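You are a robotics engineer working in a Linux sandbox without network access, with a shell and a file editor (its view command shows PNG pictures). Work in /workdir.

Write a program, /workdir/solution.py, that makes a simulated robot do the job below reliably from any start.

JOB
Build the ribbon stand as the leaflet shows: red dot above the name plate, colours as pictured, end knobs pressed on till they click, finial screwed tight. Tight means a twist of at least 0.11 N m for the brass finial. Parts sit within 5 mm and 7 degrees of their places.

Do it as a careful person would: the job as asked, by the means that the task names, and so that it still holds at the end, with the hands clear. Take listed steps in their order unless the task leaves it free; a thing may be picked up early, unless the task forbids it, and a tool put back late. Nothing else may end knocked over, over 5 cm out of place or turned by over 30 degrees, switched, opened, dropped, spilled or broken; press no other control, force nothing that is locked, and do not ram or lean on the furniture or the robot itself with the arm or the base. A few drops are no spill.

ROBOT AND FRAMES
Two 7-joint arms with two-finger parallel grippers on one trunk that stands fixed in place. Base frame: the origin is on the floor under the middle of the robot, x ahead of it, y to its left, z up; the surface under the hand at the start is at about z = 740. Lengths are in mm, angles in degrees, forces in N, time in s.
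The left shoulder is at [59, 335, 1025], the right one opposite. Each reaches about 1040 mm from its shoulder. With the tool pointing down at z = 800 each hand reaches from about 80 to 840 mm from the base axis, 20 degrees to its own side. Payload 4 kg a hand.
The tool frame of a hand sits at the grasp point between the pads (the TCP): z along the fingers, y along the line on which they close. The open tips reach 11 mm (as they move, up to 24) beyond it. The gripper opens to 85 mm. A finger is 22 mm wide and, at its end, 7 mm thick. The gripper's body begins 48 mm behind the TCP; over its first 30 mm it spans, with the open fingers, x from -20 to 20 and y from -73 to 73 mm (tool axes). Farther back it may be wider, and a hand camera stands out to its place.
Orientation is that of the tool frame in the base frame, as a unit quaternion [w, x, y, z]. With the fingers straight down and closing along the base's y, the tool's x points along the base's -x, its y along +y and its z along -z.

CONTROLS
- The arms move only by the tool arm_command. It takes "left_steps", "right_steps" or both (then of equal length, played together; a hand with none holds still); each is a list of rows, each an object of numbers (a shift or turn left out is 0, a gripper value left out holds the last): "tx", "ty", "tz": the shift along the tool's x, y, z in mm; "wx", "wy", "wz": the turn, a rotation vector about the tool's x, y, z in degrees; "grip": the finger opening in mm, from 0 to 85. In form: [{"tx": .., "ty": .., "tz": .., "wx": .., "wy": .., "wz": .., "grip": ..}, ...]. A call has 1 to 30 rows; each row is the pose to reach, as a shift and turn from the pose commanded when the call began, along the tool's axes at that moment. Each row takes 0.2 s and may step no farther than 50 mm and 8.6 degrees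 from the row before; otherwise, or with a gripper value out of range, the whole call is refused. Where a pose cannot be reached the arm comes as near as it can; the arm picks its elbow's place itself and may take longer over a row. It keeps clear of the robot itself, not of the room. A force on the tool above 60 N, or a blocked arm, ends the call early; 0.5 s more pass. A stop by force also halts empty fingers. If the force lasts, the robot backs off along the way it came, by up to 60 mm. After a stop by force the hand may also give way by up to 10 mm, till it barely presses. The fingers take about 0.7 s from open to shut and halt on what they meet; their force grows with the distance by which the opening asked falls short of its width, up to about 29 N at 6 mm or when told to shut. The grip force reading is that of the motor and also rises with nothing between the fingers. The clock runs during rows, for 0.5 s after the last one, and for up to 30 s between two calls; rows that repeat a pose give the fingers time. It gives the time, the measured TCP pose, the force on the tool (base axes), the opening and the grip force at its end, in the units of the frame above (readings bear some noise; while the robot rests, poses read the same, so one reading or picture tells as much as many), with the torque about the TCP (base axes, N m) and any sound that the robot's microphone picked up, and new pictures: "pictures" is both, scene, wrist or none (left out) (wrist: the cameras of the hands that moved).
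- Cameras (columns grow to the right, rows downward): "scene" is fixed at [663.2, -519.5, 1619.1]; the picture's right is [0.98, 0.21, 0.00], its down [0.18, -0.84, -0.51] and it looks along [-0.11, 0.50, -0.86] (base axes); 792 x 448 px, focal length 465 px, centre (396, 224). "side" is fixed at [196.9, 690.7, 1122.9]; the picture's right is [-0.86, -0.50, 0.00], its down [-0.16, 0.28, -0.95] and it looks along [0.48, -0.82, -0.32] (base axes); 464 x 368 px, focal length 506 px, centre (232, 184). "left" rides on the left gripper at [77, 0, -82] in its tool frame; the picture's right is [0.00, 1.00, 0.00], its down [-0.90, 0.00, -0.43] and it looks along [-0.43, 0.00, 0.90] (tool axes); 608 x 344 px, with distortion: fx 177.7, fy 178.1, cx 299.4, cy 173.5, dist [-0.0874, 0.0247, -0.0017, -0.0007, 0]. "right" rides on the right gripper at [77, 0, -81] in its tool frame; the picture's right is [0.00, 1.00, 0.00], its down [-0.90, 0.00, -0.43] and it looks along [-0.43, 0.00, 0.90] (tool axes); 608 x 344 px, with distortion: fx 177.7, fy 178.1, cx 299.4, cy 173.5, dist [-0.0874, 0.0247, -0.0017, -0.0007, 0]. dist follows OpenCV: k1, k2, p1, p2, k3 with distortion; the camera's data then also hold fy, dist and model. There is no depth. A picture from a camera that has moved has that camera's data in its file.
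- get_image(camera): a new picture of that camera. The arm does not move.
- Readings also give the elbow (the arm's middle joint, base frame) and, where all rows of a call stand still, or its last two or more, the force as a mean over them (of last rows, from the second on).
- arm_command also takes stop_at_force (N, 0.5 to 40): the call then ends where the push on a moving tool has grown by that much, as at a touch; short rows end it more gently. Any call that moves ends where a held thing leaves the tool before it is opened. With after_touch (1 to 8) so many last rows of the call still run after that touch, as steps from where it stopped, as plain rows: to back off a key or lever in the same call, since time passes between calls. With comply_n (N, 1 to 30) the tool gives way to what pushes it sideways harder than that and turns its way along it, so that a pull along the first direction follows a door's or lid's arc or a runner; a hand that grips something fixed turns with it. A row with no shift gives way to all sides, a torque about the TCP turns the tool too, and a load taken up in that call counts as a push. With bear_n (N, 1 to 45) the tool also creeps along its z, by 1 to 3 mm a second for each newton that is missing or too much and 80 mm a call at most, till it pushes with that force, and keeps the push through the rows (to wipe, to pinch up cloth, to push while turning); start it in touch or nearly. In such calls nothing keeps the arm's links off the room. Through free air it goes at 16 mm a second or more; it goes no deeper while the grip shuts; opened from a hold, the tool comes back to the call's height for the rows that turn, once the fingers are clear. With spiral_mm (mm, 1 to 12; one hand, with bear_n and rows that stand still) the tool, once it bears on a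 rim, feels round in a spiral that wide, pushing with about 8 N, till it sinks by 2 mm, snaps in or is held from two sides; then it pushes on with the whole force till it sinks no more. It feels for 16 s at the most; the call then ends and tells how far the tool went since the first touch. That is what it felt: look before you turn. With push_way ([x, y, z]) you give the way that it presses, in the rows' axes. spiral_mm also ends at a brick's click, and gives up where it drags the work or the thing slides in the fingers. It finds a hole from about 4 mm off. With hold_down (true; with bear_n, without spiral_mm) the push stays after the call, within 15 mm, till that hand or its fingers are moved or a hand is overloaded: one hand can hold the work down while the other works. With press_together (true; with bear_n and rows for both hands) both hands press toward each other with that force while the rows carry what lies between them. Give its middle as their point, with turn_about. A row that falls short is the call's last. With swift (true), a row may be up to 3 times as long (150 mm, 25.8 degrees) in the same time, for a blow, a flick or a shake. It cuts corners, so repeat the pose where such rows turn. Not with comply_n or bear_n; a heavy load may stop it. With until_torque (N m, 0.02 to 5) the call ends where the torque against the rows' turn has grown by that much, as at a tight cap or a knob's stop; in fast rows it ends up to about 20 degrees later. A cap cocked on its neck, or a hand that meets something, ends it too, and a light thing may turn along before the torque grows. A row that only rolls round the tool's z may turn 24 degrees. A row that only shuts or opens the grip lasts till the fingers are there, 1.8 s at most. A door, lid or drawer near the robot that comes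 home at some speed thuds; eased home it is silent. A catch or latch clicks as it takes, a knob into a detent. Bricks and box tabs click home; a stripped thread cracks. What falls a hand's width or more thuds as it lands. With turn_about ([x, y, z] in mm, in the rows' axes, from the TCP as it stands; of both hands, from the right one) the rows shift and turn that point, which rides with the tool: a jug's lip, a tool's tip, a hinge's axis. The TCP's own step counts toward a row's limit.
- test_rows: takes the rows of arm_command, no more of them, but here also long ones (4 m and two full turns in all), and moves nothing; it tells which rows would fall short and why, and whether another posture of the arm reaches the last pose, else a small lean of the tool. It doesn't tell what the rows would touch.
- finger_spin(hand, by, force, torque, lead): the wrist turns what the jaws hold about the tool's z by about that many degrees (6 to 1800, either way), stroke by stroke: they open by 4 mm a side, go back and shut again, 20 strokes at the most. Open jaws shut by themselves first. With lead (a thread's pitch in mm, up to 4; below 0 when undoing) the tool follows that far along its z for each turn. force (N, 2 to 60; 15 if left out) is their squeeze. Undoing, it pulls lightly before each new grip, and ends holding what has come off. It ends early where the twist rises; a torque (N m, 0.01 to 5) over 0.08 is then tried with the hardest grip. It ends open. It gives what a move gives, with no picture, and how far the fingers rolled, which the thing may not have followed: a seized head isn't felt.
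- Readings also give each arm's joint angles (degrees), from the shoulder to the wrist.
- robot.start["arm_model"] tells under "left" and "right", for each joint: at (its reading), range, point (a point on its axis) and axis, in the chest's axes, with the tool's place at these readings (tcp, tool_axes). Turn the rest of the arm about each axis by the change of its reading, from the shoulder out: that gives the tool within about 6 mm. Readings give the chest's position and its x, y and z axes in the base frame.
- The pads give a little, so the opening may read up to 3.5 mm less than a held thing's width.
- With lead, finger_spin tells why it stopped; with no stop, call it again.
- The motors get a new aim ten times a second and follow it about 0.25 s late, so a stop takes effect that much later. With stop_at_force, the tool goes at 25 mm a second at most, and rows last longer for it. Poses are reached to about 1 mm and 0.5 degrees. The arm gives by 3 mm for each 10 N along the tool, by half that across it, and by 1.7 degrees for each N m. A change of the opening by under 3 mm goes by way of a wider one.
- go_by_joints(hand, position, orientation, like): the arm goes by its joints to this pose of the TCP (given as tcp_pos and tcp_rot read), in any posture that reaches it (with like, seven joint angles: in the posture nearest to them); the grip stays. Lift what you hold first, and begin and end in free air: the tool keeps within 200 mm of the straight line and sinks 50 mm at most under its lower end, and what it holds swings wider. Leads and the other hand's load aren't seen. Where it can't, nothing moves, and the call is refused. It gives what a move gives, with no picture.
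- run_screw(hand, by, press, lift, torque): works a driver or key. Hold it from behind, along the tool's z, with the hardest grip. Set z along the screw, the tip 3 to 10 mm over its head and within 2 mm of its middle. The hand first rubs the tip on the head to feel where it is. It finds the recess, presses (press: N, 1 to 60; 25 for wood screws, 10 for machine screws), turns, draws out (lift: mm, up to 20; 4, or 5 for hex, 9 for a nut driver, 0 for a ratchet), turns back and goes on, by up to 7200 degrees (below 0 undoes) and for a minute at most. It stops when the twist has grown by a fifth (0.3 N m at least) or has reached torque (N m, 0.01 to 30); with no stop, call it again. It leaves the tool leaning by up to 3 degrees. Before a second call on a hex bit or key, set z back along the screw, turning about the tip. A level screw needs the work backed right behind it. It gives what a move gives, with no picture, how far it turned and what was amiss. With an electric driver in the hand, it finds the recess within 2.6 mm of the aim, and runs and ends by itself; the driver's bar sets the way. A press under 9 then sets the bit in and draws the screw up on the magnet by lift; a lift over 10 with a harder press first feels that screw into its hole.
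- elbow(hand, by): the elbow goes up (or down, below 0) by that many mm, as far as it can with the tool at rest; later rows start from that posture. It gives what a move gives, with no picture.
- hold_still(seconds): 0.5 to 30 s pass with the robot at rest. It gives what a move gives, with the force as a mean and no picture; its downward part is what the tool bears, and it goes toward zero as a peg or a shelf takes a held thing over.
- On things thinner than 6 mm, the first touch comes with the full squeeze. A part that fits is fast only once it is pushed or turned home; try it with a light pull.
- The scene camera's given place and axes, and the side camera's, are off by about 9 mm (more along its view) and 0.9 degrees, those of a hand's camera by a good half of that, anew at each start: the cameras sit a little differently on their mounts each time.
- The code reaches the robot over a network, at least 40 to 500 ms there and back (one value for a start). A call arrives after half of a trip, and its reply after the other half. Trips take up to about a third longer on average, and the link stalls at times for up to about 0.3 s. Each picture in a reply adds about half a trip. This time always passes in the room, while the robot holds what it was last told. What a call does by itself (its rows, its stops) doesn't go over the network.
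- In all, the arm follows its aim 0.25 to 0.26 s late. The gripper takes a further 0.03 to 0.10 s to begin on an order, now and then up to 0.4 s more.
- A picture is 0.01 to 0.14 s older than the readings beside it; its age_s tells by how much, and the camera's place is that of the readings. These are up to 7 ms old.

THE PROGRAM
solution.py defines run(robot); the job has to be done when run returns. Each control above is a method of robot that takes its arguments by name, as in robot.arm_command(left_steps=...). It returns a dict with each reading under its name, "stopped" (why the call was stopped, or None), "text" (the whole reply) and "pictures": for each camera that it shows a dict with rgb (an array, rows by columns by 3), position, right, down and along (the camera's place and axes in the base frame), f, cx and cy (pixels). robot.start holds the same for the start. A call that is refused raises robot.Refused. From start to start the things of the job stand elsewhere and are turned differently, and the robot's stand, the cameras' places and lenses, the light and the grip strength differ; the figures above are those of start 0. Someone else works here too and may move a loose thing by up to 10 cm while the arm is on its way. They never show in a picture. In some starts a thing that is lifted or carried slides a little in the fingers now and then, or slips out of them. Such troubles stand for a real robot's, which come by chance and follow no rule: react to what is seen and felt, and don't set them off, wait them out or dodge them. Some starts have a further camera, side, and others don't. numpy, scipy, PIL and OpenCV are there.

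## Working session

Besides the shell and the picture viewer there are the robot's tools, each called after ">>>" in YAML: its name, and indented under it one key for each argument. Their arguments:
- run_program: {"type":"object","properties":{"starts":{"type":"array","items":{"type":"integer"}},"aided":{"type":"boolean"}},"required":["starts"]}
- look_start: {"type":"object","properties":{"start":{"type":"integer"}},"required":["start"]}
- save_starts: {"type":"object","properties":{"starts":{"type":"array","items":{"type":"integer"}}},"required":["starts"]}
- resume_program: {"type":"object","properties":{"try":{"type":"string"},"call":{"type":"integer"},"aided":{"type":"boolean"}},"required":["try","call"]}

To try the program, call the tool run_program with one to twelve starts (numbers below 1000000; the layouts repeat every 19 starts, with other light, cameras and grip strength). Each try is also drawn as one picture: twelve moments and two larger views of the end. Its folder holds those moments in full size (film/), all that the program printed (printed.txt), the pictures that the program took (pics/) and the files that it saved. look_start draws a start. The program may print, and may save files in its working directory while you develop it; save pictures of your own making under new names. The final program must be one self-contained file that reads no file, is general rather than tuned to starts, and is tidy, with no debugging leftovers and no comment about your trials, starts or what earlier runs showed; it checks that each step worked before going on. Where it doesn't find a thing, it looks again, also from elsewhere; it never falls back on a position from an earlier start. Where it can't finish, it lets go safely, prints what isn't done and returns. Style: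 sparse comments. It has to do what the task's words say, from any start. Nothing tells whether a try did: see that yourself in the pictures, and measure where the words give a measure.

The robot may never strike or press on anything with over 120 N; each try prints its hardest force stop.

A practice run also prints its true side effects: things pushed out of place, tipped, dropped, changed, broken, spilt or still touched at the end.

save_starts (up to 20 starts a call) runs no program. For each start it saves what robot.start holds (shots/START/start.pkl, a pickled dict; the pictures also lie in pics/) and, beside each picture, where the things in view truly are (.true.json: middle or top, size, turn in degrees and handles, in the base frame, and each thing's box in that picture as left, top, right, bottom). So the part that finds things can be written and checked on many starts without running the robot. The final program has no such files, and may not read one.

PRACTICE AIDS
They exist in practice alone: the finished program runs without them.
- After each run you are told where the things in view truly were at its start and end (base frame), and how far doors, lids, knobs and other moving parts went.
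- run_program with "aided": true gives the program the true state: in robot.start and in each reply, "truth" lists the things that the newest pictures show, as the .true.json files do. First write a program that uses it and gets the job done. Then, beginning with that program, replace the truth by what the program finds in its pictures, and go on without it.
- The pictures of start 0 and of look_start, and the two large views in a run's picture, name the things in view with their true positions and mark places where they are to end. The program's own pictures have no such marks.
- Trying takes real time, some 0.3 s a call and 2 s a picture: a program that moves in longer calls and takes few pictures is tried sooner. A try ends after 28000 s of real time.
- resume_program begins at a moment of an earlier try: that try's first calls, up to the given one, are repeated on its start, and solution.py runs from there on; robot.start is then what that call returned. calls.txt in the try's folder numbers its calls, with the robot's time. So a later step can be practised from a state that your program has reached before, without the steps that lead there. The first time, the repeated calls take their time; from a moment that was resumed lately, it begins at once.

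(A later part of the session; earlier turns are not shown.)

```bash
            strain = max(strain, hand.strain(pose))
            if strain > 1:
                return np.inf
        balls = np.vstack([hand.balls(pose, opening) for pose in poses])
        if (balls[:, 2] - balls[:, 3]).min() < TABLE + 1:
            return np.inf
        gap = self.scene.clearance(balls, ignoring).min()
        return np.inf if gap < 1.5 else strain ** 4 + 3 * max(1 - gap / 25, 0) ** 2

    def visit_costs(self, hand, grip, part, pose, way, hosts=()):
        """The cost of each tool pose of a grip, reached against the way out."""
        return np.array([self.cost(hand, [tool.shifted(d * way) for d in (0, 25, self.HOVER)], grip.opening,
                                   (part, *hosts)) + 4 * (1 + tool.axis[2]) * (way[2] < 0.5) - 2 * (way[2] < 0.5)
                         for tool in grip.tools(pose)])

    def carry(self, part, start, goal, way=Z, hosts=()):
        """The best move of a part from a start to a goal that is left along the way, or None."""
        starts = [start]
        if part.shape is SPOOL and abs(start.axis[2]) < 0.9:
            starts.append(start.turned(turn(180 * start.R[:, 0]), part.at(start).middle))
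        best, least = None, np.inf
        for rank, grip in enumerate(GRIPS[part.shape]):
            for hand, pose in itertools.product(self.hands, starts):
                puts = self.visit_costs(hand, grip, part, goal, way, hosts)
                if puts.min() == np.inf:
                    continue
                picks = self.visit_costs(hand, grip, part, pose, Z)
                i, j = [(picks + puts).argmin()] * 2 if grip.sides else (picks.argmin(), puts.argmin())
                if picks[i] + puts[j] + 0.5 * rank < least:
                    least = picks[i] + puts[j] + 0.5 * rank
                    best = Move(hand, grip, part, pose, grip.tools(pose)[i], grip.tools(goal)[j], goal)
            if least < 3.5 + 0.7 * rank:
                break
        return best

    def free_spots(self, part, near):
        """Places on the table with room for a part, well apart, the handiest first."""
        spots = self.scene.table.spots(20, 70)
        gaps = self.scene.clearance(np.c_[spots + 8 * Z, np.full(len(spots), part.shape.radius)], [part])
        rating = norm(spots[:, :2] - near[:2]) - 3 * gaps
        chosen = []
        for k in np.argsort(rating):
            if gaps[k] > 20 and all(norm(spots[k] - spot) > 55 for spot in chosen):
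                chosen.append(spots[k])
                if len(chosen) == 6:
                    break
        return [spot * (1, 1, 0) for spot in chosen]

    def stopovers(self, part, near):
        """Poses in which to set a part down: upright for choice, else lying."""
        spots = self.free_spots(part, near)
        poses = [Pose(spot, turn(yaw * Z)) @ part.shape.rests[0] for spot in spots
                 for yaw in ([0] if part.shape.round else range(0, 360, 90))]
        if part.shape.round:
            poses += [Pose(spot, turn(yaw * Z)) @ part.shape.rests[1] for spot in spots[:2] for yaw in (115, -115)]
        return [pose for pose in poses if self.scene.clearance(part.at(pose).balls, [part]).min() > 10]

    def relay(self, part, goal, hosts):
        """A move to a place on the table from which the part can go to its goal, or at least nearer to it."""
        fallback = None
        for pose in self.stopovers(part, vec(450, 0, 0) + 100 * goal.axis):
            move = self.carry(part, part.pose, pose)
            if move and self.carry(part, pose, goal, goal.axis, hosts):
                return move
            fallback = fallback or move
        return fallback

    def site(self):
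        """Where the foot should stand so that each hand has one side of the post before it."""
        foot = self.scene.one(FOOT)
        options = [(-60, foot.pose)] + [(0, Pose(foot.pose.p + shift, turn((yaw + more) * Z)))
                                        for shift in grid(*[np.arange(-120, 121, 20)] * 2, [0])
                                        for yaw in [np.copysign(90, heading(foot.pose.R[:, 0]))] for more in (0, -12, 12)]
        rated = []
        for rating, pose in options:
            balls, skew = foot.at(pose).balls, abs(wrap(heading(pose.R[:, 0]) - 90, 180))
            gap = self.scene.clearance(balls, [foot]).min()
            covers = any(foot.at(pose).distance(other.pose.p + Z) < 0 for other in self.scene.besides(foot))
            if gap > 10 and skew < 16 and not covers and self.scene.table.inside(balls[:, :3]).min() > 30:
                off = norm(np.maximum(np.abs(pose.p[:2] - (540, 20)) - 50, 0))
                rated.append((rating + 0.3 * norm(pose.p - foot.pose.p) + off + 2 * skew - 2 * min(gap, 40), pose))
        return [pose for _, pose in sorted(rated, key=lambda option: option[0])[:8]]

    def vantage(self, hand, target, ways, busy=None):
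        """A pose from which a hand's camera sees the target from one of these offsets, or None."""
        busy = hand.other.balls() if busy is None else busy
        best, least = None, np.inf
        for rank, way in enumerate(ways):
            for sight in ((-0.2, 0, 1), (-0.25, 0.65, 0.9), (-0.25, -0.65, 0.9)):
                facing = swing(unit(vec(*sight)), -unit(way))
                for roll in range(0, 360, 20):
                    R = turn(roll * unit(way)) @ facing
                    pose = Pose(target + way - R @ CAMERA, R)
                    cost = self.cost(hand, [pose], 85) + 1 + R[2, 2] + 0.2 * rank if R[2, 2] < -0.4 else np.inf
                    if cost < least and self.gaps(hand, pose, busy, 85).min() > 28:
                        best, least = pose, cost
            if least < 0.7 + 0.3 * rank:
                break
        return best

    def gaps(self, hand, pose, busy, opening=None):
        """The room round each ball of a hand and its load."""
        balls = hand.balls(pose, opening)
        if hand.load:
            balls = np.vstack([balls, hand.load.at(pose @ hand.hold).balls])
        apart = (norm(balls[:, None, :3] - busy[:, :3]) - busy[:, 3]).min(1) - 15
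        return np.minimum(self.scene.clearance(balls, [hand.load]), np.minimum(apart, balls[:, 2] - TABLE) - balls[:, 3])

    def route(self, hand, goal):
        """A low path to the goal that keeps clear of everything: up, across and down."""
        start, busy = hand.aim, hand.other.balls()
        ends = [(pose, self.gaps(hand, pose, busy) - 3) for pose in (start, goal)]

        def clear(pose, room):
            needed = np.min([gaps + 0.05 * norm(pose.p - end.p) for end, gaps in ends], 0)
            return hand.strain(pose) < 1.08 and np.all(self.gaps(hand, pose, busy) > np.minimum(needed, room))

        def raised(pose, height, back):
            rise = max(height - pose.p[2], 0)
            return pose.shifted(rise * Z - back * min(rise, 120) * across(pose.axis, Z))

        heights = np.arange(min(start.p[2], goal.p[2], TABLE + 440), TABLE + 520, 45)
        for room, back, height in itertools.product((30, 12), (0, 1), heights):
            first, last = raised(start, height, back), raised(goal, height, back)
            qs = np.linspace(hand.joints(first), hand.joints(last), 13)
            path = [Pose(p, hand.axes(q)) for p, q in zip(np.linspace(first.p, last.p, 13), qs)] + [goal]
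            if all(clear(pose, room) for pose in path[::2]) \
                    and all(clear(pose, room) for pose in paced([start, *path], 18, 6, False)):
                return path
        raise Trouble(f"the {hand.name} hand has no clear way")


E
cat > src/g_job.py <<'E'
# ---------------------------------------------------------------- the job

class Slot:
    """A part's place on the stand: its pose on the host, and how far the part slides into it."""

    def __init__(self, name, shape, host, seat, lead, colour=None):
        self.name, self.shape, self.host, self.seat = name, shape, host, seat
        self.lead, self.colour = lead, colour
        self.part, self.done = None, False

    @property
    def pose(self):
        return self.host.part.pose @ self.seat


class Builder:
    PARK = (400, 450, 1110, 90, 0)
    SURVEY = ((480, 420, 1060, 90, 20), (500, 180, 1050, 180, 25), (500, 20, 1050, 255, -10),
              (480, 130, 1050, 10, 10), (480, 200, 1050, 90, 50))

    def __init__(self, robot):
        readings = dict(robot.start)
        self.hands = [Hand(robot, readings, name) for name in ("left", "right")]
        self.hands[0].other, self.hands[1].other = self.hands[::-1]
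        self.scene = Scene()
        self.planner = Planner(self.scene, self.hands)
        self.foot = Slot("foot", FOOT, None, None, 0)
        self.post = Slot("post", POST, self.foot, Pose(PLATE * Z), SOCKET - PLATE)
        self.finial = Slot("finial", FINIAL, self.post, Pose((POST_TOP + 6) * Z), 5)
        arms, spools, knobs = [], [], []
        for colour, side, height in PEGS:
            hole = Pose((side * (20 - TENON), 0, height), turn(side * 90 * Y))
            arms.append(Slot(f"arm for the {colour} spool", ARM, self.post, hole, TENON))
            spools.append(Slot(f"{colour} spool", SPOOL, arms[-1], Pose(TENON * Z), ARM.length - TENON, colour))
            knobs.append(Slot(f"knob for the {colour} spool", KNOB, arms[-1], Pose(SHOULDER * Z), ARM.length - SHOULDER))
        self.slots = [self.foot, self.post, self.finial, *arms[::-1], *spools, *knobs]

    # ---- getting about and looking

    def travel(self, hand, goal):
        if max(hand.pose.apart(goal)) < 2:
            return
        if norm(hand.elbow(hand.pose) - hand.readings[f"{hand.name}_elbow"]) > 70 \
                and self.planner.gaps(hand, hand.pose, hand.other.balls()).min() > 25:
            hand.go_by_joints(hand.aim)
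        hand.move(*self.planner.route(hand, goal), mm=25 if hand.load else 40)

    def park(self, hand):
        self.travel(hand, hand.station(*self.PARK))

    def look(self, hand):
        view = hand.look()
        self.scene.balance(view)
        return view

    def survey(self, stations, shift=(0, 0, 0)):
        views = []
        for hand in self.hands:
            self.park(hand.other)
            for station in stations:
                self.travel(hand, hand.station(*station).shifted(shift))
                views.append(self.look(hand))
        return views

    def begin(self):
        for hand in self.hands:
            hand.shift(max(self.PARK[2] - hand.pose.p[2], 0) * Z, 40)
        for hand in sorted(self.hands, key=lambda hand: -abs(hand.pose.p[1])):
            hand.go_by_joints(hand.station(*self.PARK))
        for shift in ((0, 0, 0), (40, 0, 10), (-40, 0, 10)):
            self.scene.things = []
            try:
                return self.scene.take_stock(self.survey(self.SURVEY, shift))
            except Trouble as trouble:
                print(f"Looking again: {trouble}.")
        raise Trouble("the kit was not all found")

    def confirm(self, things, free, views, reaches=(5, 3, 2, 1.5), least=0.4):
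        """Refits things that move as one; if the first is not there, leaves them and says so."""
        before = [thing.pose for thing in things]
        fit([(things, free)], views, self.scene.things, reaches)
        if agreement(things[0], views, self.scene.things) > least:
            return True
        for thing, pose in zip(things, before):
            thing.pose = pose
        return False

    def riders(self, thing):
        """A thing and all that it carries."""
        if thing.shape is HOLDER:
            return [thing] + [arm for arm in self.scene.all(ARM) if thing.distance(arm.pose.p) < 0]
        return [thing] + [rider for slot in self.slots if slot.part and slot.host and slot.host.part is thing
                          for rider in self.riders(slot.part)]

    def close_views(self, target, count):
        views = []
        hand = self.hands[bool(target[1] < 0)]
        self.park(hand.other)
        for side in (90, -90, 180, 0)[:count]:
            ways = [distance * turn((side + more) * Z) @ vec(cos(up), 0, sin(up))
                    for up, distance in ((55, 210), (70, 240), (70, 380)) for more in (0, 35, -35)]
            pose = self.planner.vantage(hand, target, ways)
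            if pose:
                self.travel(hand, pose)
                views.append(self.look(hand))
        return views

    def refind(self, thing, views):
        """Searches the table for a thing that is no longer where it was."""
        riders = self.riders(thing)
        others = self.scene.besides(*riders)
        search = Search(views, [other for other in others if other.shape not in (FOOT, HOLDER)], *self.scene.table.bounds)
        for found in self.scene.find(search, thing.shape, thing.shape.rests, others):
            if thing.shape is HOLDER:
                found.pose.R = turn(wrap(heading((thing.pose.R.T @ found.pose.R)[:, 0]), 90) * Z) @ thing.pose.R
            moved = found.pose @ thing.pose.inverse()
            for rider in riders:
                rider.pose = moved @ rider.pose
            return True
        return False

    def review(self, lost=None):
        """Looks the table over and brings the scene up to date."""
        views, missing = [], []
        for stations in (self.SURVEY[1::3], self.SURVEY[:1] + self.SURVEY[2:4]):
            views += self.survey(stations, 20 * Z)
            carried = [rider for thing in self.scene.things for rider in self.riders(thing)[1:]]
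            missing = [thing for thing in self.scene.besides(*carried)
                       if not self.confirm(self.riders(thing), resting(thing), views, (3, 2, 1.5))
                       and not self.refind(thing, views)]
            if not missing:
                break
        if lost in missing:
            raise Trouble(f"the {lost} is not to be found")
        if lost and lost not in carried and (lost.shape is KNOB or not lost.upright):
            face(lost, self.close_views(lost.middle, 3), self.scene.things)

    # ---- handling

    def pick_up(self, move):
        hand, part = move.hand, move.part
        self.park(hand.other)
        hand.grip(move.grip.opening)
        self.travel(hand, move.pick.shifted(Planner.HOVER * Z))
        part.pose = move.start
        views = [self.look(hand)]
        if not self.confirm([part], resting(part), views):
            raise Lost(part, "is not where it was")
        tool = part.pose @ move.start.inverse() @ move.pick
        hand.move(tool.shifted(45 * Z), mm=15)
        if hand.feel(tool, force=6, mm=4.5):
            hand.move(tool.shifted(Planner.HOVER * Z), mm=15)
            raise Lost(part, "could not be reached")
        hand.grip(0)
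        if not -4.5 < hand.opening - move.grip.width < 3:
            hand.grip(move.grip.opening)
            hand.shift(Planner.HOVER * Z)
            raise Lost(part, "was not between the fingers")
        hand.load, hand.width = part, hand.opening
        hand.hold = self.squared(hand.pose.inverse() @ part.pose, part.shape)
        hand.shift(Planner.HOVER * Z, 8)

    @staticmethod
    def squared(hold, shape):
        """The pose in the tool frame into which the pads push a part."""
        if shape.round:
            R = swing(hold.axis, across(hold.axis, Y))
        else:
            side = hold.R[:, np.abs(hold.R[1]).argmax()]
            R = swing(side * np.sign(side[1]), Y)
        hold = hold.turned(R, np.zeros(3))
        return hold.shifted(-hold.p[1] * Y)

    def check_hold(self, hand, views):
        """Sees how the part sits in the fingers, where it may have slid."""
        x, y, z = hand.pose.R.T
        kept, slid = hand.load, hand.load.at(hand.load.pose)
        others = self.scene.besides(kept)
        fit([([kept], freedoms((x, z), (y,), 0.3, 0.4))], views, others, (2, 1.5))
        fit([([slid], freedoms((x, z), (y,), 3, 4))], views, others, (9, 6, 4, 3, 2, 1.5))
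        if agreement(slid, views, others) > agreement(kept, views, others) + 0.06:
            kept.pose = slid.pose
        hand.hold = hand.pose.inverse() @ kept.pose

    @staticmethod
    def tool_for(hand, goal, like):
        """The tool pose nearest to like that brings the held part to the goal."""
        if not hand.load.shape.round:
            return goal @ hand.hold.inverse()
        R = swing(like.R @ hand.hold.axis, goal.axis) @ like.R
        return Pose(goal.p - R @ hand.hold.p, R)

    def set_down(self, hand, goal, like):
        part = hand.load
        self.travel(hand, self.tool_for(hand, goal, like).shifted(Planner.HOVER * Z))
        self.check_hold(hand, [self.look(hand)])
        tool = self.tool_for(hand, goal, like)
        hand.move(tool.shifted(40 * Z), mm=10)
        if not hand.feel(tool.shifted(6 * Z), force=8, mm=4.5):
            hand.feel(tool.shifted(-10 * Z), force=14 if part.shape is FOOT else 3, mm=1.2)
        if norm(part.pose.p - goal.p) > 9:
            hand.shift(50 * Z)
            raise Trouble(f"something is in the way of the {part}")
        hand.let_go(hand.width + 24)
        part.pose = goal
        hand.shift(Planner.HOVER * Z)
        if not self.confirm([part], resting(part), [self.look(hand)]):
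            raise Lost(part, "did not stay where it was put")

    def put_aside(self, hand):
        part = hand.load
        self.park(hand.other)
        for goal in self.planner.stopovers(part, part.middle):
            tools = [goal @ Pose(R=turn(roll * Z)) @ hand.hold.inverse()
                     for roll in (range(0, 360, 15) if part.shape.round else [0])]
            costs = [self.planner.cost(hand, [tool, tool.shifted(Planner.HOVER * Z)], min(hand.width + 24, 85), [part])
                     for tool in [tool.shifted(2 * Z) for tool in tools]]
            if min(costs) < np.inf:
                return self.set_down(hand, goal, tools[np.argmin(costs)])
        raise Trouble(f"there is no place for the {part}")

    # ---- the steps

    def place_foot(self):
        foot = self.scene.one(FOOT)
        for pose in self.planner.site():
            move = pose is not foot.pose and self.planner.carry(foot, foot.pose, pose)
            if move:
                self.pick_up(move)
                self.set_down(move.hand, move.goal, move.put)
            if move or pose is foot.pose:
                self.foot.part = foot
                return
        raise Trouble("there is no room for the stand")

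    def fetch(self, slot):
        """Picks up a part for a slot, by way of the table if one hand cannot do it in one go."""
        used = [other.part for other in self.slots]
        hosts = [slot.host.part] if slot.shape in (SPOOL, KNOB) else []
        parts = [part for part in self.scene.all(slot.shape) if part not in used and part.colour == slot.colour]
        shoulder = SHOULDER_JOINT * (1, np.sign(slot.pose.axis[1]), 1)
        parts.sort(key=lambda part: norm(part.middle - shoulder) - norm(part.middle - shoulder * (1, -1, 1)) / 2)
        for _ in range(3):
            moves = (self.planner.carry(part, part.pose, slot.pose, slot.pose.axis, hosts) for part in parts)
            move = next(filter(None, moves), None)
            if move:
                self.pick_up(move)
                return move
            move = next(filter(None, (self.planner.relay(part, slot.pose, hosts) for part in parts)), None)
            if not move:
                break
            self.pick_up(move)
            self.set_down(move.hand, move.goal, move.put)
        raise Trouble(f"no hand can bring the {slot.name}")

    def watch(self, hand, slot, tool):
        """Brings the free hand's camera to where it sees the slot from the side; tells whether it did."""
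        target = slot.pose.out((0, 0, slot.lead + 10))
        front = self.foot.part.pose.R[:, 1] * -np.sign(self.foot.part.pose.R[0, 1])
        ways = [distance * (cos(up) * turn(hand.side * aside * Z) @ front + sin(up) * Z)
                for up, aside, distance in ((25, 0, 210), (25, 18, 210), (38, 0, 220), (38, 18, 220), (38, 10, 270),
                                            (50, 15, 250), (38, 35, 250), (55, 35, 290))]
        pose = self.planner.vantage(hand.other, target, ways, np.vstack([hand.balls(), hand.balls(tool, 85)]))
        if pose:
            if hand.other.opening < 80:
                hand.other.grip(85)
            self.travel(hand.other, pose)
        return bool(pose)

    def check_stand(self, slot, views):
        if slot is self.post:
            if not self.confirm([self.foot.part], freedoms((X, Y), (Z,), 2, 1), views, least=0.3):
                raise Lost(self.foot.part, "is not where it was")
            return
        sway = np.hstack([freedoms((X, Y), (X, Y), 2, 0.5), freedoms((Z,), (Z,), 0.15, 0.3)])
        if not self.confirm(self.riders(self.post.part), sway, views, least=0.3):
            raise Lost(self.foot.part, "is not where it was")
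        if slot.host.shape is ARM:
            self.check_seat(slot.host, views)

    def check_seat(self, slot, views):
        """How far a part stands out from its seat, or None if it is not seen there."""
        x, y, z = slot.part.pose.R.T
        play = np.hstack([freedoms((x, y), (x, y), 0.5, 1), freedoms((z,), (), 2)])
        if self.confirm(self.riders(slot.part), play, views, (4, 3, 2, 1.5), 0.3):
            return slot.pose.into(slot.part.pose.p)[2]
        return None

    def mouth(self, slot, gap):
        """The part's pose in line with its slot, a gap short of touching."""
        home = self.home(slot)
        return Pose(slot.pose.out((0, 0, slot.lead)) + gap * home.axis, home.R)

    @staticmethod
    def home(slot):
        return slot.host.pose @ slot.seat if slot.host.shape is ARM else slot.pose

    def push_home(self, hand, slot):
        """Slides the held part in; tells whether it went all the way."""
        home = self.home(slot)
        level = abs(home.axis[2]) < 0.5
        tool = self.tool_for(hand, home, hand.aim).shifted(0.6 * Z * level)
        hand.sounds = ""
        for force in (4, 3):
            hand.feel(*[tool][:int(home.into(hand.load.pose.p)[2] > 3)], tool.shifted(-12 * home.axis), force=force, mm=1.5)
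            if slot.shape is KNOB:
                if "snap" in hand.sounds or "click" in hand.sounds:
                    return True
            elif home.into(hand.load.pose.p)[2] < 2.5:
                if slot.shape is SPOOL:
                    hand.move(tool.shifted(2 * home.axis), mm=2)
                return True
        return False

    def insert(self, slot):
        move = self.fetch(slot)
        hand, part, way = move.hand, move.part, self.home(slot).axis
        off_axis = across(move.put.out(CAMERA) - slot.pose.p, way)
        peek = -unit(off_axis) * 35 * (norm(off_axis) < 50)
        self.travel(hand, self.tool_for(hand, self.mouth(slot, 25), move.put).shifted(peek))
        eyes = [hand, hand.other] if self.watch(hand, slot, move.put) else [hand]
        for nudge in ((0, 0), (0, 0), (1.3, 0), (-1.3, 0), (0, 1.3), (0, -1.3)):
            views = [self.look(eye) for eye in eyes]
            self.check_stand(slot, views)
            self.check_hold(hand, views)
            aside = slot.pose.R[:, :2] @ nudge
            hand.move(*[self.tool_for(hand, self.mouth(slot, gap), move.put).shifted(aside) for gap in (18, 5)], mm=8)
            if self.push_home(hand, slot):
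                break
            hand.shift(way * (self.mouth(slot, 25).p - part.pose.p) @ way * way if False else
                       ((self.mouth(slot, 25).p - part.pose.p) @ way) * way, 4)
            hand.shift(peek)
        else:
            raise Trouble(f"the {slot.name} does not go on")
        hand.let_go(move.grip.opening)
        slot.part, part.pose = part, slot.pose
        hand.shift(Planner.HOVER * way, 10)
        views = [self.look(eye) for eye in eyes]
        self.check_stand(slot, views)
        if self.check_seat(slot, views) is None:
            slot.part = None
            raise Lost(part, "did not stay on")

    def screw_finial(self):
        finial, grip = self.finial.part, GRIPS[FINIAL][0]
        seat = Pose(finial.pose.p, self.post.part.pose.R)
        _, hand, tool = min(((cost + norm(hand.pose.p - tool.p) / 300 + hand.pose.apart(tool)[1] / 200, hand, tool)
                             for hand in self.hands
                             for cost, tool in zip(self.planner.visit_costs(hand, grip, finial, seat, Z), grip.tools(seat))),
                            key=lambda option: option[0])
        self.park(hand.other)
        self.travel(hand, tool.shifted(Planner.HOVER * Z))
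        if hand.feel(tool, force=6, mm=4.5):
            hand.shift(Planner.HOVER * Z)
            raise Trouble("the finial could not be reached")
        tight = False
        for _ in range(6):
            stopped = hand.act(hand.aim, "finger_spin", hand=hand.name, by=720, force=20, torque=0.2, lead=1)
            if stopped:
                tight = "rose to the torque" in stopped
                break
        hand.let_go(grip.opening)
        hand.shift(Planner.HOVER * Z, 10)
        if not tight:
            raise Trouble("the finial did not come tight")
        self.finial.seat = Pose(POST_TOP * Z)
        finial.pose = self.finial.pose

    def do(self, slot):
        if slot is self.foot:
            self.place_foot()
        elif not slot.part:
            self.insert(slot)
        if slot is self.finial:
            self.screw_finial()
        slot.done = True

    def build(self):
        self.begin()
        for slot in self.slots:
            lost = None
            for attempt in range(5):
                try:
                    if attempt:
                        for hand in self.hands:
                            if hand.load:
                                self.put_aside(hand)
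                        self.review(lost)
                    self.do(slot)
                    break
                except Trouble as trouble:
                    print(f"At the {slot.name}: {trouble}.")
                    lost = getattr(trouble, "thing", None)
            else:
                return

    def leave(self):
        for hand in self.hands:
            try:
                if hand.load:
                    self.put_aside(hand)
                self.park(hand)
            except Trouble as trouble:
                print(f"While leaving: {trouble}.")


def run(robot):
    builder = Builder(robot)
    try:
        builder.build()
    except Trouble as trouble:
        print(f"Stopped: {trouble}.")
    builder.leave()
    undone = [slot.name for slot in builder.slots if not slot.done]
    print(f"Not done: {', '.join(undone)}." if undone else "The ribbon stand is built.")
E
python3 - <<'E'
s=open('/workdir/src/a_core.py').read()
s=s.replace('''    """A step did not work out."""
''','''    """A step did not work out."""


class Lost(Trouble):
    """A thing has to be looked for."""

    def __init__(self, thing, why):
        super().__init__(f"the {thing} {why}")
        self.thing = thing
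''').replace("MIRROR = np.diag([1.0, -1.0, 1.0])\n","")
open('/workdir/src/a_core.py','w').write(s)
s=open('/workdir/src/g_job.py').read()
s=s.replace('''hand.shift(way * (self.mouth(slot, 25).p - part.pose.p) @ way * way if False else
                       ((self''','''hand.shift(((self''')
open('/workdir/src/g_job.py','w').write(s)
E
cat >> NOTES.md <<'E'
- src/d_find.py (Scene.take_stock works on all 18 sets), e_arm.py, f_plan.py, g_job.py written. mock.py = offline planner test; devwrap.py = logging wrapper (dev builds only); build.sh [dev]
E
cat > mock.py <<'E'
from dev import *
import json
class Mock:
    class Refused(Exception): pass
    def __init__(s,k):
        s.start=pickle.load(open(f'shots/{k}/start.pkl','rb')); s.r={k:v for k,v in s.start.items() if k!='pictures'}
        T={}
        for f in glob.glob(f'shots/{k}/pics/*.true.json'):
            j=json.load(open(f))
            for t in (j if isinstance(j,list) else j['things']): T[t['name'],tuple(t['centre'])]=t
        s.P={h:tcp(s.r,h) for h in('left','right')}; s.t=0; s.calls=0; s.pics=0; s.log=[]
    def put(s,h,p):
        s.P[h]=p; q=Rotation.from_matrix(p.R).as_quat(); s.r[h+'_tcp_pos']=p.p; s.r[h+'_tcp_rot']=[q[3],*q[:3]]
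        s.r[h+'_elbow']=s.b.hands[h=='right'].elbow(p)
    def rep(s,stopped=None): s.calls+=1; return {**s.r,'stopped':stopped,'text':'heard: snap'}
    def arm_command(s,left_steps=None,right_steps=None,stop_at_force=None,**k):
        h='left' if left_steps else 'right'; rows=left_steps or right_steps; p0=s.P[h]; s.t+=.2*len(rows)+.8
        for r in rows:
            s.put(h,p0@Pose([r.get(k,0) for k in('tx','ty','tz')],turn([r.get(k,0) for k in('wx','wy','wz')])))
            if 'grip' in r: s.r[h+'_grip_width']=r['grip'] or s.width
            H=s.b.hands[h=='right']
            if stop_at_force and H.load and H.load.at(s.P[h]@H.hold).balls[:,2].min()<739.5: return s.rep('force')
        return s.rep()
    def go_by_joints(s,hand,position,orientation,like):
        s.put(hand,tcp({'a_tcp_pos':position,'a_tcp_rot':orientation},'a')); s.t+=6; return s.rep()
    def finger_spin(s,**k): return s.rep('the twist at the wrist rose to the torque asked for')
    def hold_still(s,**k): return s.rep()
def scenes():
    try: return pickle.load(open('scenes.pkl','rb'))
    except Exception: pass
    out={}
    for d in SETS:
        V,T,m,lf=dataset(d); S=Scene()
        for v in V: S.balance(v)
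        S.take_stock(V); out[int(d[-2:])%19]=(S.table.pose.p,S.table.half,[(t.shape.name,t.pose.p,t.pose.R,t.colour) for t in S.things])
    pickle.dump(out,open('scenes.pkl','wb')); return out
BY={s.name:s for s in(FOOT,POST,HOLDER,LEAFLET,ARM,SPOOL,KNOB,FINIAL)}
class B(Builder):
    def look(s,hand): hand.robot.pics+=1; return None
    def confirm(s,*a,**k): return True
    def check_hold(s,*a): pass
    def pick_up(s,m):
        r=m.hand.robot; r.width=m.grip.width
        r.log.append('%s%s%d'%(m.hand.name[0].upper(),m.part.shape.name[:2],GRIPS[m.part.shape].index(m.grip))); super().pick_up(m)
    def set_down(s,hand,goal,like):
        hand.robot.log.append('v'+('(%d,%d,%d)'%(*goal.p[:2],heading(goal.R[:,0])) if hand.load.shape is FOOT else '')); super().set_down(hand,goal,like)
    def watch(s,hand,slot,tool):
        ok=super().watch(hand,slot,tool); d=hand.other.pose.out(CAMERA)-slot.pose.out((0,0,slot.lead+10))
        if not ok or d[2]>150 : hand.robot.log.append('w%d'%(90-bearing(d)[1]) if ok else 'NOWATCH')
        return ok
def play(k,change=None):
    r=Mock(k); b=r.b=B(r); p,half,things=scenes()[k]
    def stock(v):
        b.scene.table=Table(p[:2],2*half,0); b.scene.things=[Thing(BY[n],Pose(p,R),c) for n,p,R,c in things]
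        if change: change(b)
    b.scene.take_stock=stock
    t0=time.process_time(); b.build(); b.leave()
    print(k,'OK' if all(s.done for s in b.slots) else 'FAIL','cpu %.0f sim %.0f calls %d pics %d'%(time.process_time()-t0,r.t,r.calls,r.pics),' '.join(r.log),flush=True)
if __name__=='__main__':
    for k in ([int(a) for a in sys.argv[2:]] or sorted(scenes())[int(sys.argv[1])::2]): play(k)
E
OMP_NUM_THREADS=1 python3 mock.py 0 0
```

```text
At the arm for the gold spool: the right hand has no clear way.
At the arm for the gold spool: the right hand has no clear way.
At the arm for the gold spool: the right hand has no clear way.
At the arm for the gold spool: the right hand has no clear way.
At the arm for the gold spool: the right hand has no clear way.
0 FAIL cpu 4 sim 516 calls 175 pics 64 Lfo0 v(597,-40,-90) Lpo0 Rfi0 Rar0 Lar0 Rar0 v Rar0 v Rar0 v Rar0 v Rar0 v
```

```bash
cd /workdir && ls && wc -l src/*.py && cat src/a_core.py src/b_shapes.py
```

```text
_all.py
all.txt
dev.py
exp
geo.py
m9.pkl
mock.py
mont.py
o.txt
o0
o1
pics
r.sh
runs
scenes.pkl
shots
solution.py
src
start0
t.py
t2.py
v
  222 src/a_core.py
  128 src/b_shapes.py
  178 src/c_view.py
  200 src/d_find.py
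  147 src/e_arm.py
  179 src/f_plan.py
  414 src/g_job.py
 1468 total
"""Builds the ribbon stand: foot, post, finial, spool arms, spools, end knobs."""
import functools
import itertools

import cv2
import numpy as np
from scipy import ndimage
from scipy.spatial.transform import Rotation

X, Y, Z = np.eye(3)
DOWN = np.diag([-1.0, 1.0, -1.0])
TABLE = 740.0


class Trouble(Exception):
    """A step did not work out."""


class Lost(Trouble):
    """A thing has to be looked for."""

    def __init__(self, thing, why):
        super().__init__(f"the {thing} {why}")
        self.thing = thing


# ---------------------------------------------------------------- geometry

def vec(*values):
    return np.array(values, float)


def norm(v):
    return np.sqrt(np.einsum("...i,...i", v, v))


def unit(v):
    return v / np.maximum(norm(v), 1e-9)[..., None]


def cross(a, b):
    return vec(a[1] * b[2] - a[2] * b[1], a[2] * b[0] - a[0] * b[2], a[0] * b[1] - a[1] * b[0])


def across(v, axis):
    return v - (v @ axis) * axis


def sin(degrees):
    return np.sin(np.radians(degrees))


def cos(degrees):
    return np.cos(np.radians(degrees))


def wrap(degrees, period=360):
    return (degrees + period / 2) % period - period / 2


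def heading(v):
    return np.degrees(np.arctan2(v[1], v[0]))


def angle(a, b):
    return np.degrees(np.arccos(np.clip(unit(a) @ unit(b), -1, 1)))


def turn(rotvec):
    return cv2.Rodrigues(np.radians(np.asarray(rotvec, float)))[0]


def turn_of(R):
    return Rotation.from_matrix(R).as_rotvec(degrees=True)


def swing(a, b):
    """The shortest turn that takes direction a to direction b."""
    axis = cross(a, b)
    if norm(axis) < 1e-6:
        axis = cross(a, X if abs(a[0]) < 0.9 else Y)
    return turn(unit(axis) * angle(a, b))


def leaning(yaw, tilt=0):
    """Tool axes with the camera uppermost, on the side opposite to yaw."""
    return turn(yaw * Z) @ turn(tilt * Y) @ DOWN


class Pose:
    def __init__(self, p=(0, 0, 0), R=np.eye(3)):
        self.p, self.R = np.array(p, float), R

    def __matmul__(self, other):
        return Pose(self.p + self.R @ other.p, self.R @ other.R)

    def inverse(self):
        return Pose(-self.p @ self.R, self.R.T)

    def out(self, points):
        return np.asarray(points, float) @ self.R.T + self.p

    def into(self, points):
        return (points - self.p) @ self.R

    def shifted(self, shift):
        return Pose(self.p + shift, self.R)

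    def turned(self, R, about):
        return Pose(about + R @ (self.p - about), R @ self.R)

    def toward(self, other, share):
        twist = turn_of(self.R.T @ other.R)
        return Pose(self.p + share * (other.p - self.p), self.R @ turn(share * twist))

    def apart(self, other):
        """The distance and the angle between two poses."""
        return norm(other.p - self.p), np.degrees(np.arccos(np.clip((np.sum(self.R * other.R) - 1) / 2, -1, 1)))

    @property
    def axis(self):
        return self.R[:, 2]


class Box:
    def __init__(self, xs, ys, zs):
        low, high = np.sort(np.array([xs, ys, zs], float)).T
        self.middle, self.half = (low + high) / 2, (high - low) / 2

    def distance(self, points):
        d = np.abs(points - self.middle) - self.half
        return norm(np.maximum(d, 0)) + np.minimum(d.max(-1), 0)

    def hides(self, eye, points, grow):
        ray = points - eye + 1e-9
        a = (self.middle - self.half - grow - eye) / ray
        b = (self.middle + self.half + grow - eye) / ray
        return np.maximum(np.minimum(a, b).max(-1), 0) < np.minimum(np.maximum(a, b).min(-1), 1)

    def lines(self):
        corners = [vec(*signs) for signs in itertools.product((-1, 1), repeat=3)]
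        return [line(self.middle + a * self.half, self.middle + b * self.half)
                for a, b in itertools.combinations(corners, 2) if a @ b == 1]

    def outline(self, eye):
        return []


class Cone:
    """A cone's frustum about the z axis."""

    def __init__(self, z0, z1, r0, r1=None):
        self.z0, self.z1, self.r0 = z0, z1, r0
        self.r1 = r0 if r1 is None else r1
        self.slope = (self.r1 - r0) / (z1 - z0)

    def radius(self, z):
        return self.r0 + self.slope * (z - self.z0)

    def distance(self, points):
        z = points[..., 2]
        side = norm(points[..., :2]) - self.radius(np.clip(z, self.z0, self.z1))
        end = np.maximum(self.z0 - z, z - self.z1)
        return np.hypot(np.maximum(side, 0), np.maximum(end, 0)) + np.minimum(np.maximum(side, end), 0)

    def hides(self, eye, points, grow):
        ray = points - eye + 1e-9
        a, b = (self.z0 - grow - eye[2]) / ray[..., 2], (self.z1 + grow - eye[2]) / ray[..., 2]
        first, last = np.maximum(np.minimum(a, b), 0), np.minimum(np.maximum(a, b), 1)
        r, dr = self.radius(eye[2]) + grow * np.hypot(1, self.slope), self.slope * ray[..., 2]
        square = norm(ray[..., :2]) ** 2 - dr ** 2 + 1e-9
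        linear = ray[..., :2] @ eye[:2] - r * dr
        t = np.stack([first, last, np.minimum(np.maximum(-linear / square, first), last)])
        return (first < last) & ((square * t * t + 2 * linear * t).min(0) + eye[:2] @ eye[:2] < r * r)

    def outline(self, eye):
        ratio = self.radius(eye[2]) / max(norm(eye[:2]), 1e-6)
        if abs(ratio) >= 1 or self.z1 - self.z0 < 2.5:
            return []
        sides = [heading(eye) + sign * np.degrees(np.arccos(ratio)) for sign in (-1, 1)]
        return [line((self.r0 * cos(a), self.r0 * sin(a), self.z0),
                     (self.r1 * cos(a), self.r1 * sin(a), self.z1)) for a in sides]


class Placed:
    """A solid in a frame of its own."""

    def __init__(self, solid, pose):
        self.solid, self.pose = solid, pose

    def distance(self, points):
        return self.solid.distance(self.pose.into(points))

    def hides(self, eye, points, grow):
        return self.solid.hides(self.pose.into(eye), self.pose.into(points), grow)

    def outline(self, eye):
        return []


def line(a, b):
    """Edge samples as rows of point and tangent."""
    a, b = vec(*a), vec(*b)
    n = int(np.clip(norm(b - a) / 2, 2, 40))
    points = a + ((np.arange(n) + 0.5) / n)[:, None] * (b - a)
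    return np.hstack([points, np.tile(unit(b - a), (n, 1))])


def ring(middle, radius, u=X, v=Y):
    a = np.linspace(0, 360, int(np.clip(radius * 3.5, 16, 64)), endpoint=False)[:, None]
    return np.hstack([vec(*middle) + radius * (cos(a) * u + sin(a) * v), cos(a) * v - sin(a) * u])


def grid(xs, ys, zs):
    return np.stack(np.meshgrid(xs, ys, zs, indexing="ij"), -1).reshape(-1, 3).astype(float)


def frame(xs, ys, z):
    corners = [(xs[0], ys[0], z), (xs[1], ys[0], z), (xs[1], ys[1], z), (xs[0], ys[1], z)]
    return [line(a, b) for a, b in zip(corners, corners[1:] + corners[:1])]


# ---------------------------------------------------------------- the parts

class Shape:
    """Solids for sight and clearance, the edges and tints that show, and the ways to lie."""

    def __init__(self, name, solids, edges=(), length=0.0, radius=0.0, tints=(), rests=(), twins=()):
        self.name, self.solids, self.edges = name, solids, np.vstack([np.zeros((0, 6)), *edges])
        self.length, self.radius, self.tints = length, radius, tints
        self.round = all(isinstance(solid, Cone) for solid in solids)
        self.rests = [Pose(TABLE * Z)] + [Pose((TABLE + height) * Z, turn(by)) @ Pose(-length / 2 * Z)
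                                          for by, height in rests]
        self.twins = [Pose().turned(turn(180 * axis), length / 2 * Z) for axis in twins]


def lathed(name, cones, rings, **more):
    cones = [Cone(*cone) for cone in cones]
    return Shape(name, cones, [ring((0, 0, z), r) for z, r in rings], cones[-1].z1,
                 max(cone.r0 for cone in cones), **more)


# The stand's frame: x along the arms, the name plate and the red dot toward -y.
# As the leaflet shows it: colour, side and the hole's height on the post.
PEGS = (("red", -1, 68.0), ("gold", 1, 104.0), ("blue", -1, 146.0), ("pink", 1, 182.0))
PLATE, SOCKET, POST_TOP, DOT = 12.0, 42.0, 205.0, 124.3
TENON, SHOULDER = 30.0, 70.0

_slab, _socket = Box((-75, 75), (-55, 55), (0, PLATE)), Box((-27.5, 27.5), (-21.5, 21.5), (PLATE, 38.5))
_rims = _slab.lines() + frame((-27.5, 27.5), (-21.5, 21.5), SOCKET) + frame((-20.5, 20.5), (-14.5, 14.5), 38.5)
_label = frame((-36, 36), (-48, -29), PLATE + 0.5)
FOOT = Shape("foot", [_slab, _socket], [rim[1::3] for rim in _rims] + _label + 2 * _label[1::2],
             SOCKET, 93, ["iron"], twins=[Z])
_beam = Box((-20, 20), (-14, 14), (0, POST_TOP))
POST = Shape("post", [_beam, Cone(POST_TOP, 216, 2.8)],
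             _beam.lines() + [ring((20 * side, 0, z), 5.9, Y, Z) for _, side, z in PEGS]
             + [ring((0, -14, DOT), 9, X, Z)], 216, 25, ["beech"], [(90 * X, 14), (90 * Y, 20)], [X, Y, Z])
_block = Box((-57, 57), (-57, 57), (0, 30))
HOLDER = Shape("holder", [_block], _block.lines(), 30, 81, ["beech"])
_page = Pose((0, -96, 1), turn(-28 * X))
LEAFLET = Shape("leaflet", [Box((-210, 210), (-93, 96), (1, 6)), Placed(Box((-210, 210), (0, 2), (0, 299)), _page)],
                [line(*_page.out(ends)) for ends in ([(-210, 0, 0), (210, 0, 0)], [(-210, 0, 0), (-210, 0, 200)],
                                                     [(210, 0, 0), (210, 0, 200)])], 265, 232, ["paper"])
ARM = lathed("arm", [(0, 2, 4.2, 6), (2, TENON, 6), (TENON, 69, 7.5), (69, SHOULDER, 7.5, 6.5), (SHOULDER, 82, 4)],
             [(1.5, 6), (TENON, 7.5), (69, 7.5), (81.5, 3.8)], tints=["walnut"], rests=[(90 * Y, 7.5)], twins=[X])
SPOOL = lathed("spool", [(0, 1.5, 28), (1.5, 28.5, 25), (28.5, 30, 28)], [(0, 28.1), (0, 7.9), (30, 28.1), (30, 7.9)],
               tints=["white", "red", "gold", "blue", "pink"], rests=[(90 * Y, 28)])
KNOB = lathed("knob", [(0, 17, 14), (17, 21, 14, 8.5)], [(0, 14), (17, 14), (0, 4.1)],
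              tints=["white"], rests=[(90 * Y, 14)], twins=[X])
FINIAL = lathed("finial", [(0, 11, 9), (11, 15, 9, 14.5), (15, 25, 14.5), (25, 32, 14.5, 9), (32, 36, 9, 1)],
                [(0, 9), (15, 14.5), (25, 14.5)], tints=["brass"], rests=[(90 * Y, 14.5)], twins=[X])


class Thing:
    def __init__(self, shape, pose, colour=None):
        self.shape, self.pose, self.colour = shape, pose, colour

    def __str__(self):
        return f"{self.colour} {self.shape.name}" if self.colour else self.shape.name

    @property
    def middle(self):
        return self.pose.p + self.shape.length / 2 * self.pose.axis

    @property
    def bulk(self):
        return np.hypot(self.shape.length / 2, self.shape.radius)

    @property
    def upright(self):
        return self.pose.axis[2] > 0.9

    @property
    def balls(self):
        points = self.pose.out(self.shape.edges[::7, :3])
        return np.c_[points, np.zeros(len(points))]

    def at(self, pose):
        return Thing(self.shape, pose, self.colour)

    def distance(self, points):
        local = self.pose.into(points)
        return np.min([solid.distance(local) for solid in self.shape.solids], 0)

    def hides(self, eye, points, grow):
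        way, bulk = self.middle - eye, self.bulk + max(grow, 0)
        hidden = (unit(points - eye) @ way) ** 2 > way @ way - bulk ** 2
        if hidden.any():
            eye, local = self.pose.into(eye), self.pose.into(points[hidden])
            hidden[hidden] = np.any([solid.hides(eye, local, grow) for solid in self.shape.solids], 0)
        return hidden

    def edges(self, eye):
        """Points and tangents of the edges that face the eye."""
        local = self.pose.into(eye)
        rows = np.vstack([self.shape.edges] + [e for s in self.shape.solids for e in s.outline(local)])
        points, tangents = self.pose.out(rows[:, :3]), rows[:, 3:] @ self.pose.R.T
        shown = ~self.hides(eye, points, -0.25)
        return points[shown], tangents[shown]


def tip_reach(opening):
    """How far the finger tips reach beyond the TCP."""
    return np.sqrt(57.15 ** 2 - (opening / 2 - 4.9) ** 2) - 32.5


@functools.lru_cache(None)
def hand_balls(opening):
    """Balls, as middle and radius in the tool frame, that cover the gripper, its camera and the wrist."""
    tip, half = tip_reach(opening), opening / 2
    balls = [(0, 0, -88, 42), (0, 0, -125, 44), (0, 0, -165, 46), (0, 0, -205, 48), (0, 0, -250, 52),
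             (0, 0, -310, 64), (78, 0, -101, 27), (50, 0, -112, 22), (-44, 0, -101, 27)]
    for s in (-1, 1):
        balls += [(x, s * (half + 4), tip - back, 4.5) for x in (-7, 7) for back in (4, 15, 28)]
        balls += [(0, s * (half + 8), tip - back, 8.5) for back in (14, 28)]
        balls += [(0, s * (half + 13), tip - 54, 22), (0, s * (half / 2 + 31), -66, 24), (58, s * 25, -152, 30)]
    return np.array(balls, float)


def gripper(pose, opening):
    tip, half = tip_reach(opening), opening / 2
    solids = [Box((-20, 20), (-66, 66), (-100, -48)), Box((-32, 32), (-40, 40), (-100, -58))]
    for s in (-1, 1):
        solids += [Box((-11, 11), (s * half, s * (half + 7)), (tip - 38, tip)),
                   Box((-9, 9), (s * half, s * (half + 14)), (tip - 38, tip - 5)),
                   Box((-19, 19), (s * (half - 2), s * (half + 32)), (-60, tip - 37)),
                   Box((-19, 19), (s * max(half - 16, 0), s * half), (-60, tip - 47))]
    return Thing(Shape("gripper", solids, radius=125), pose)
```

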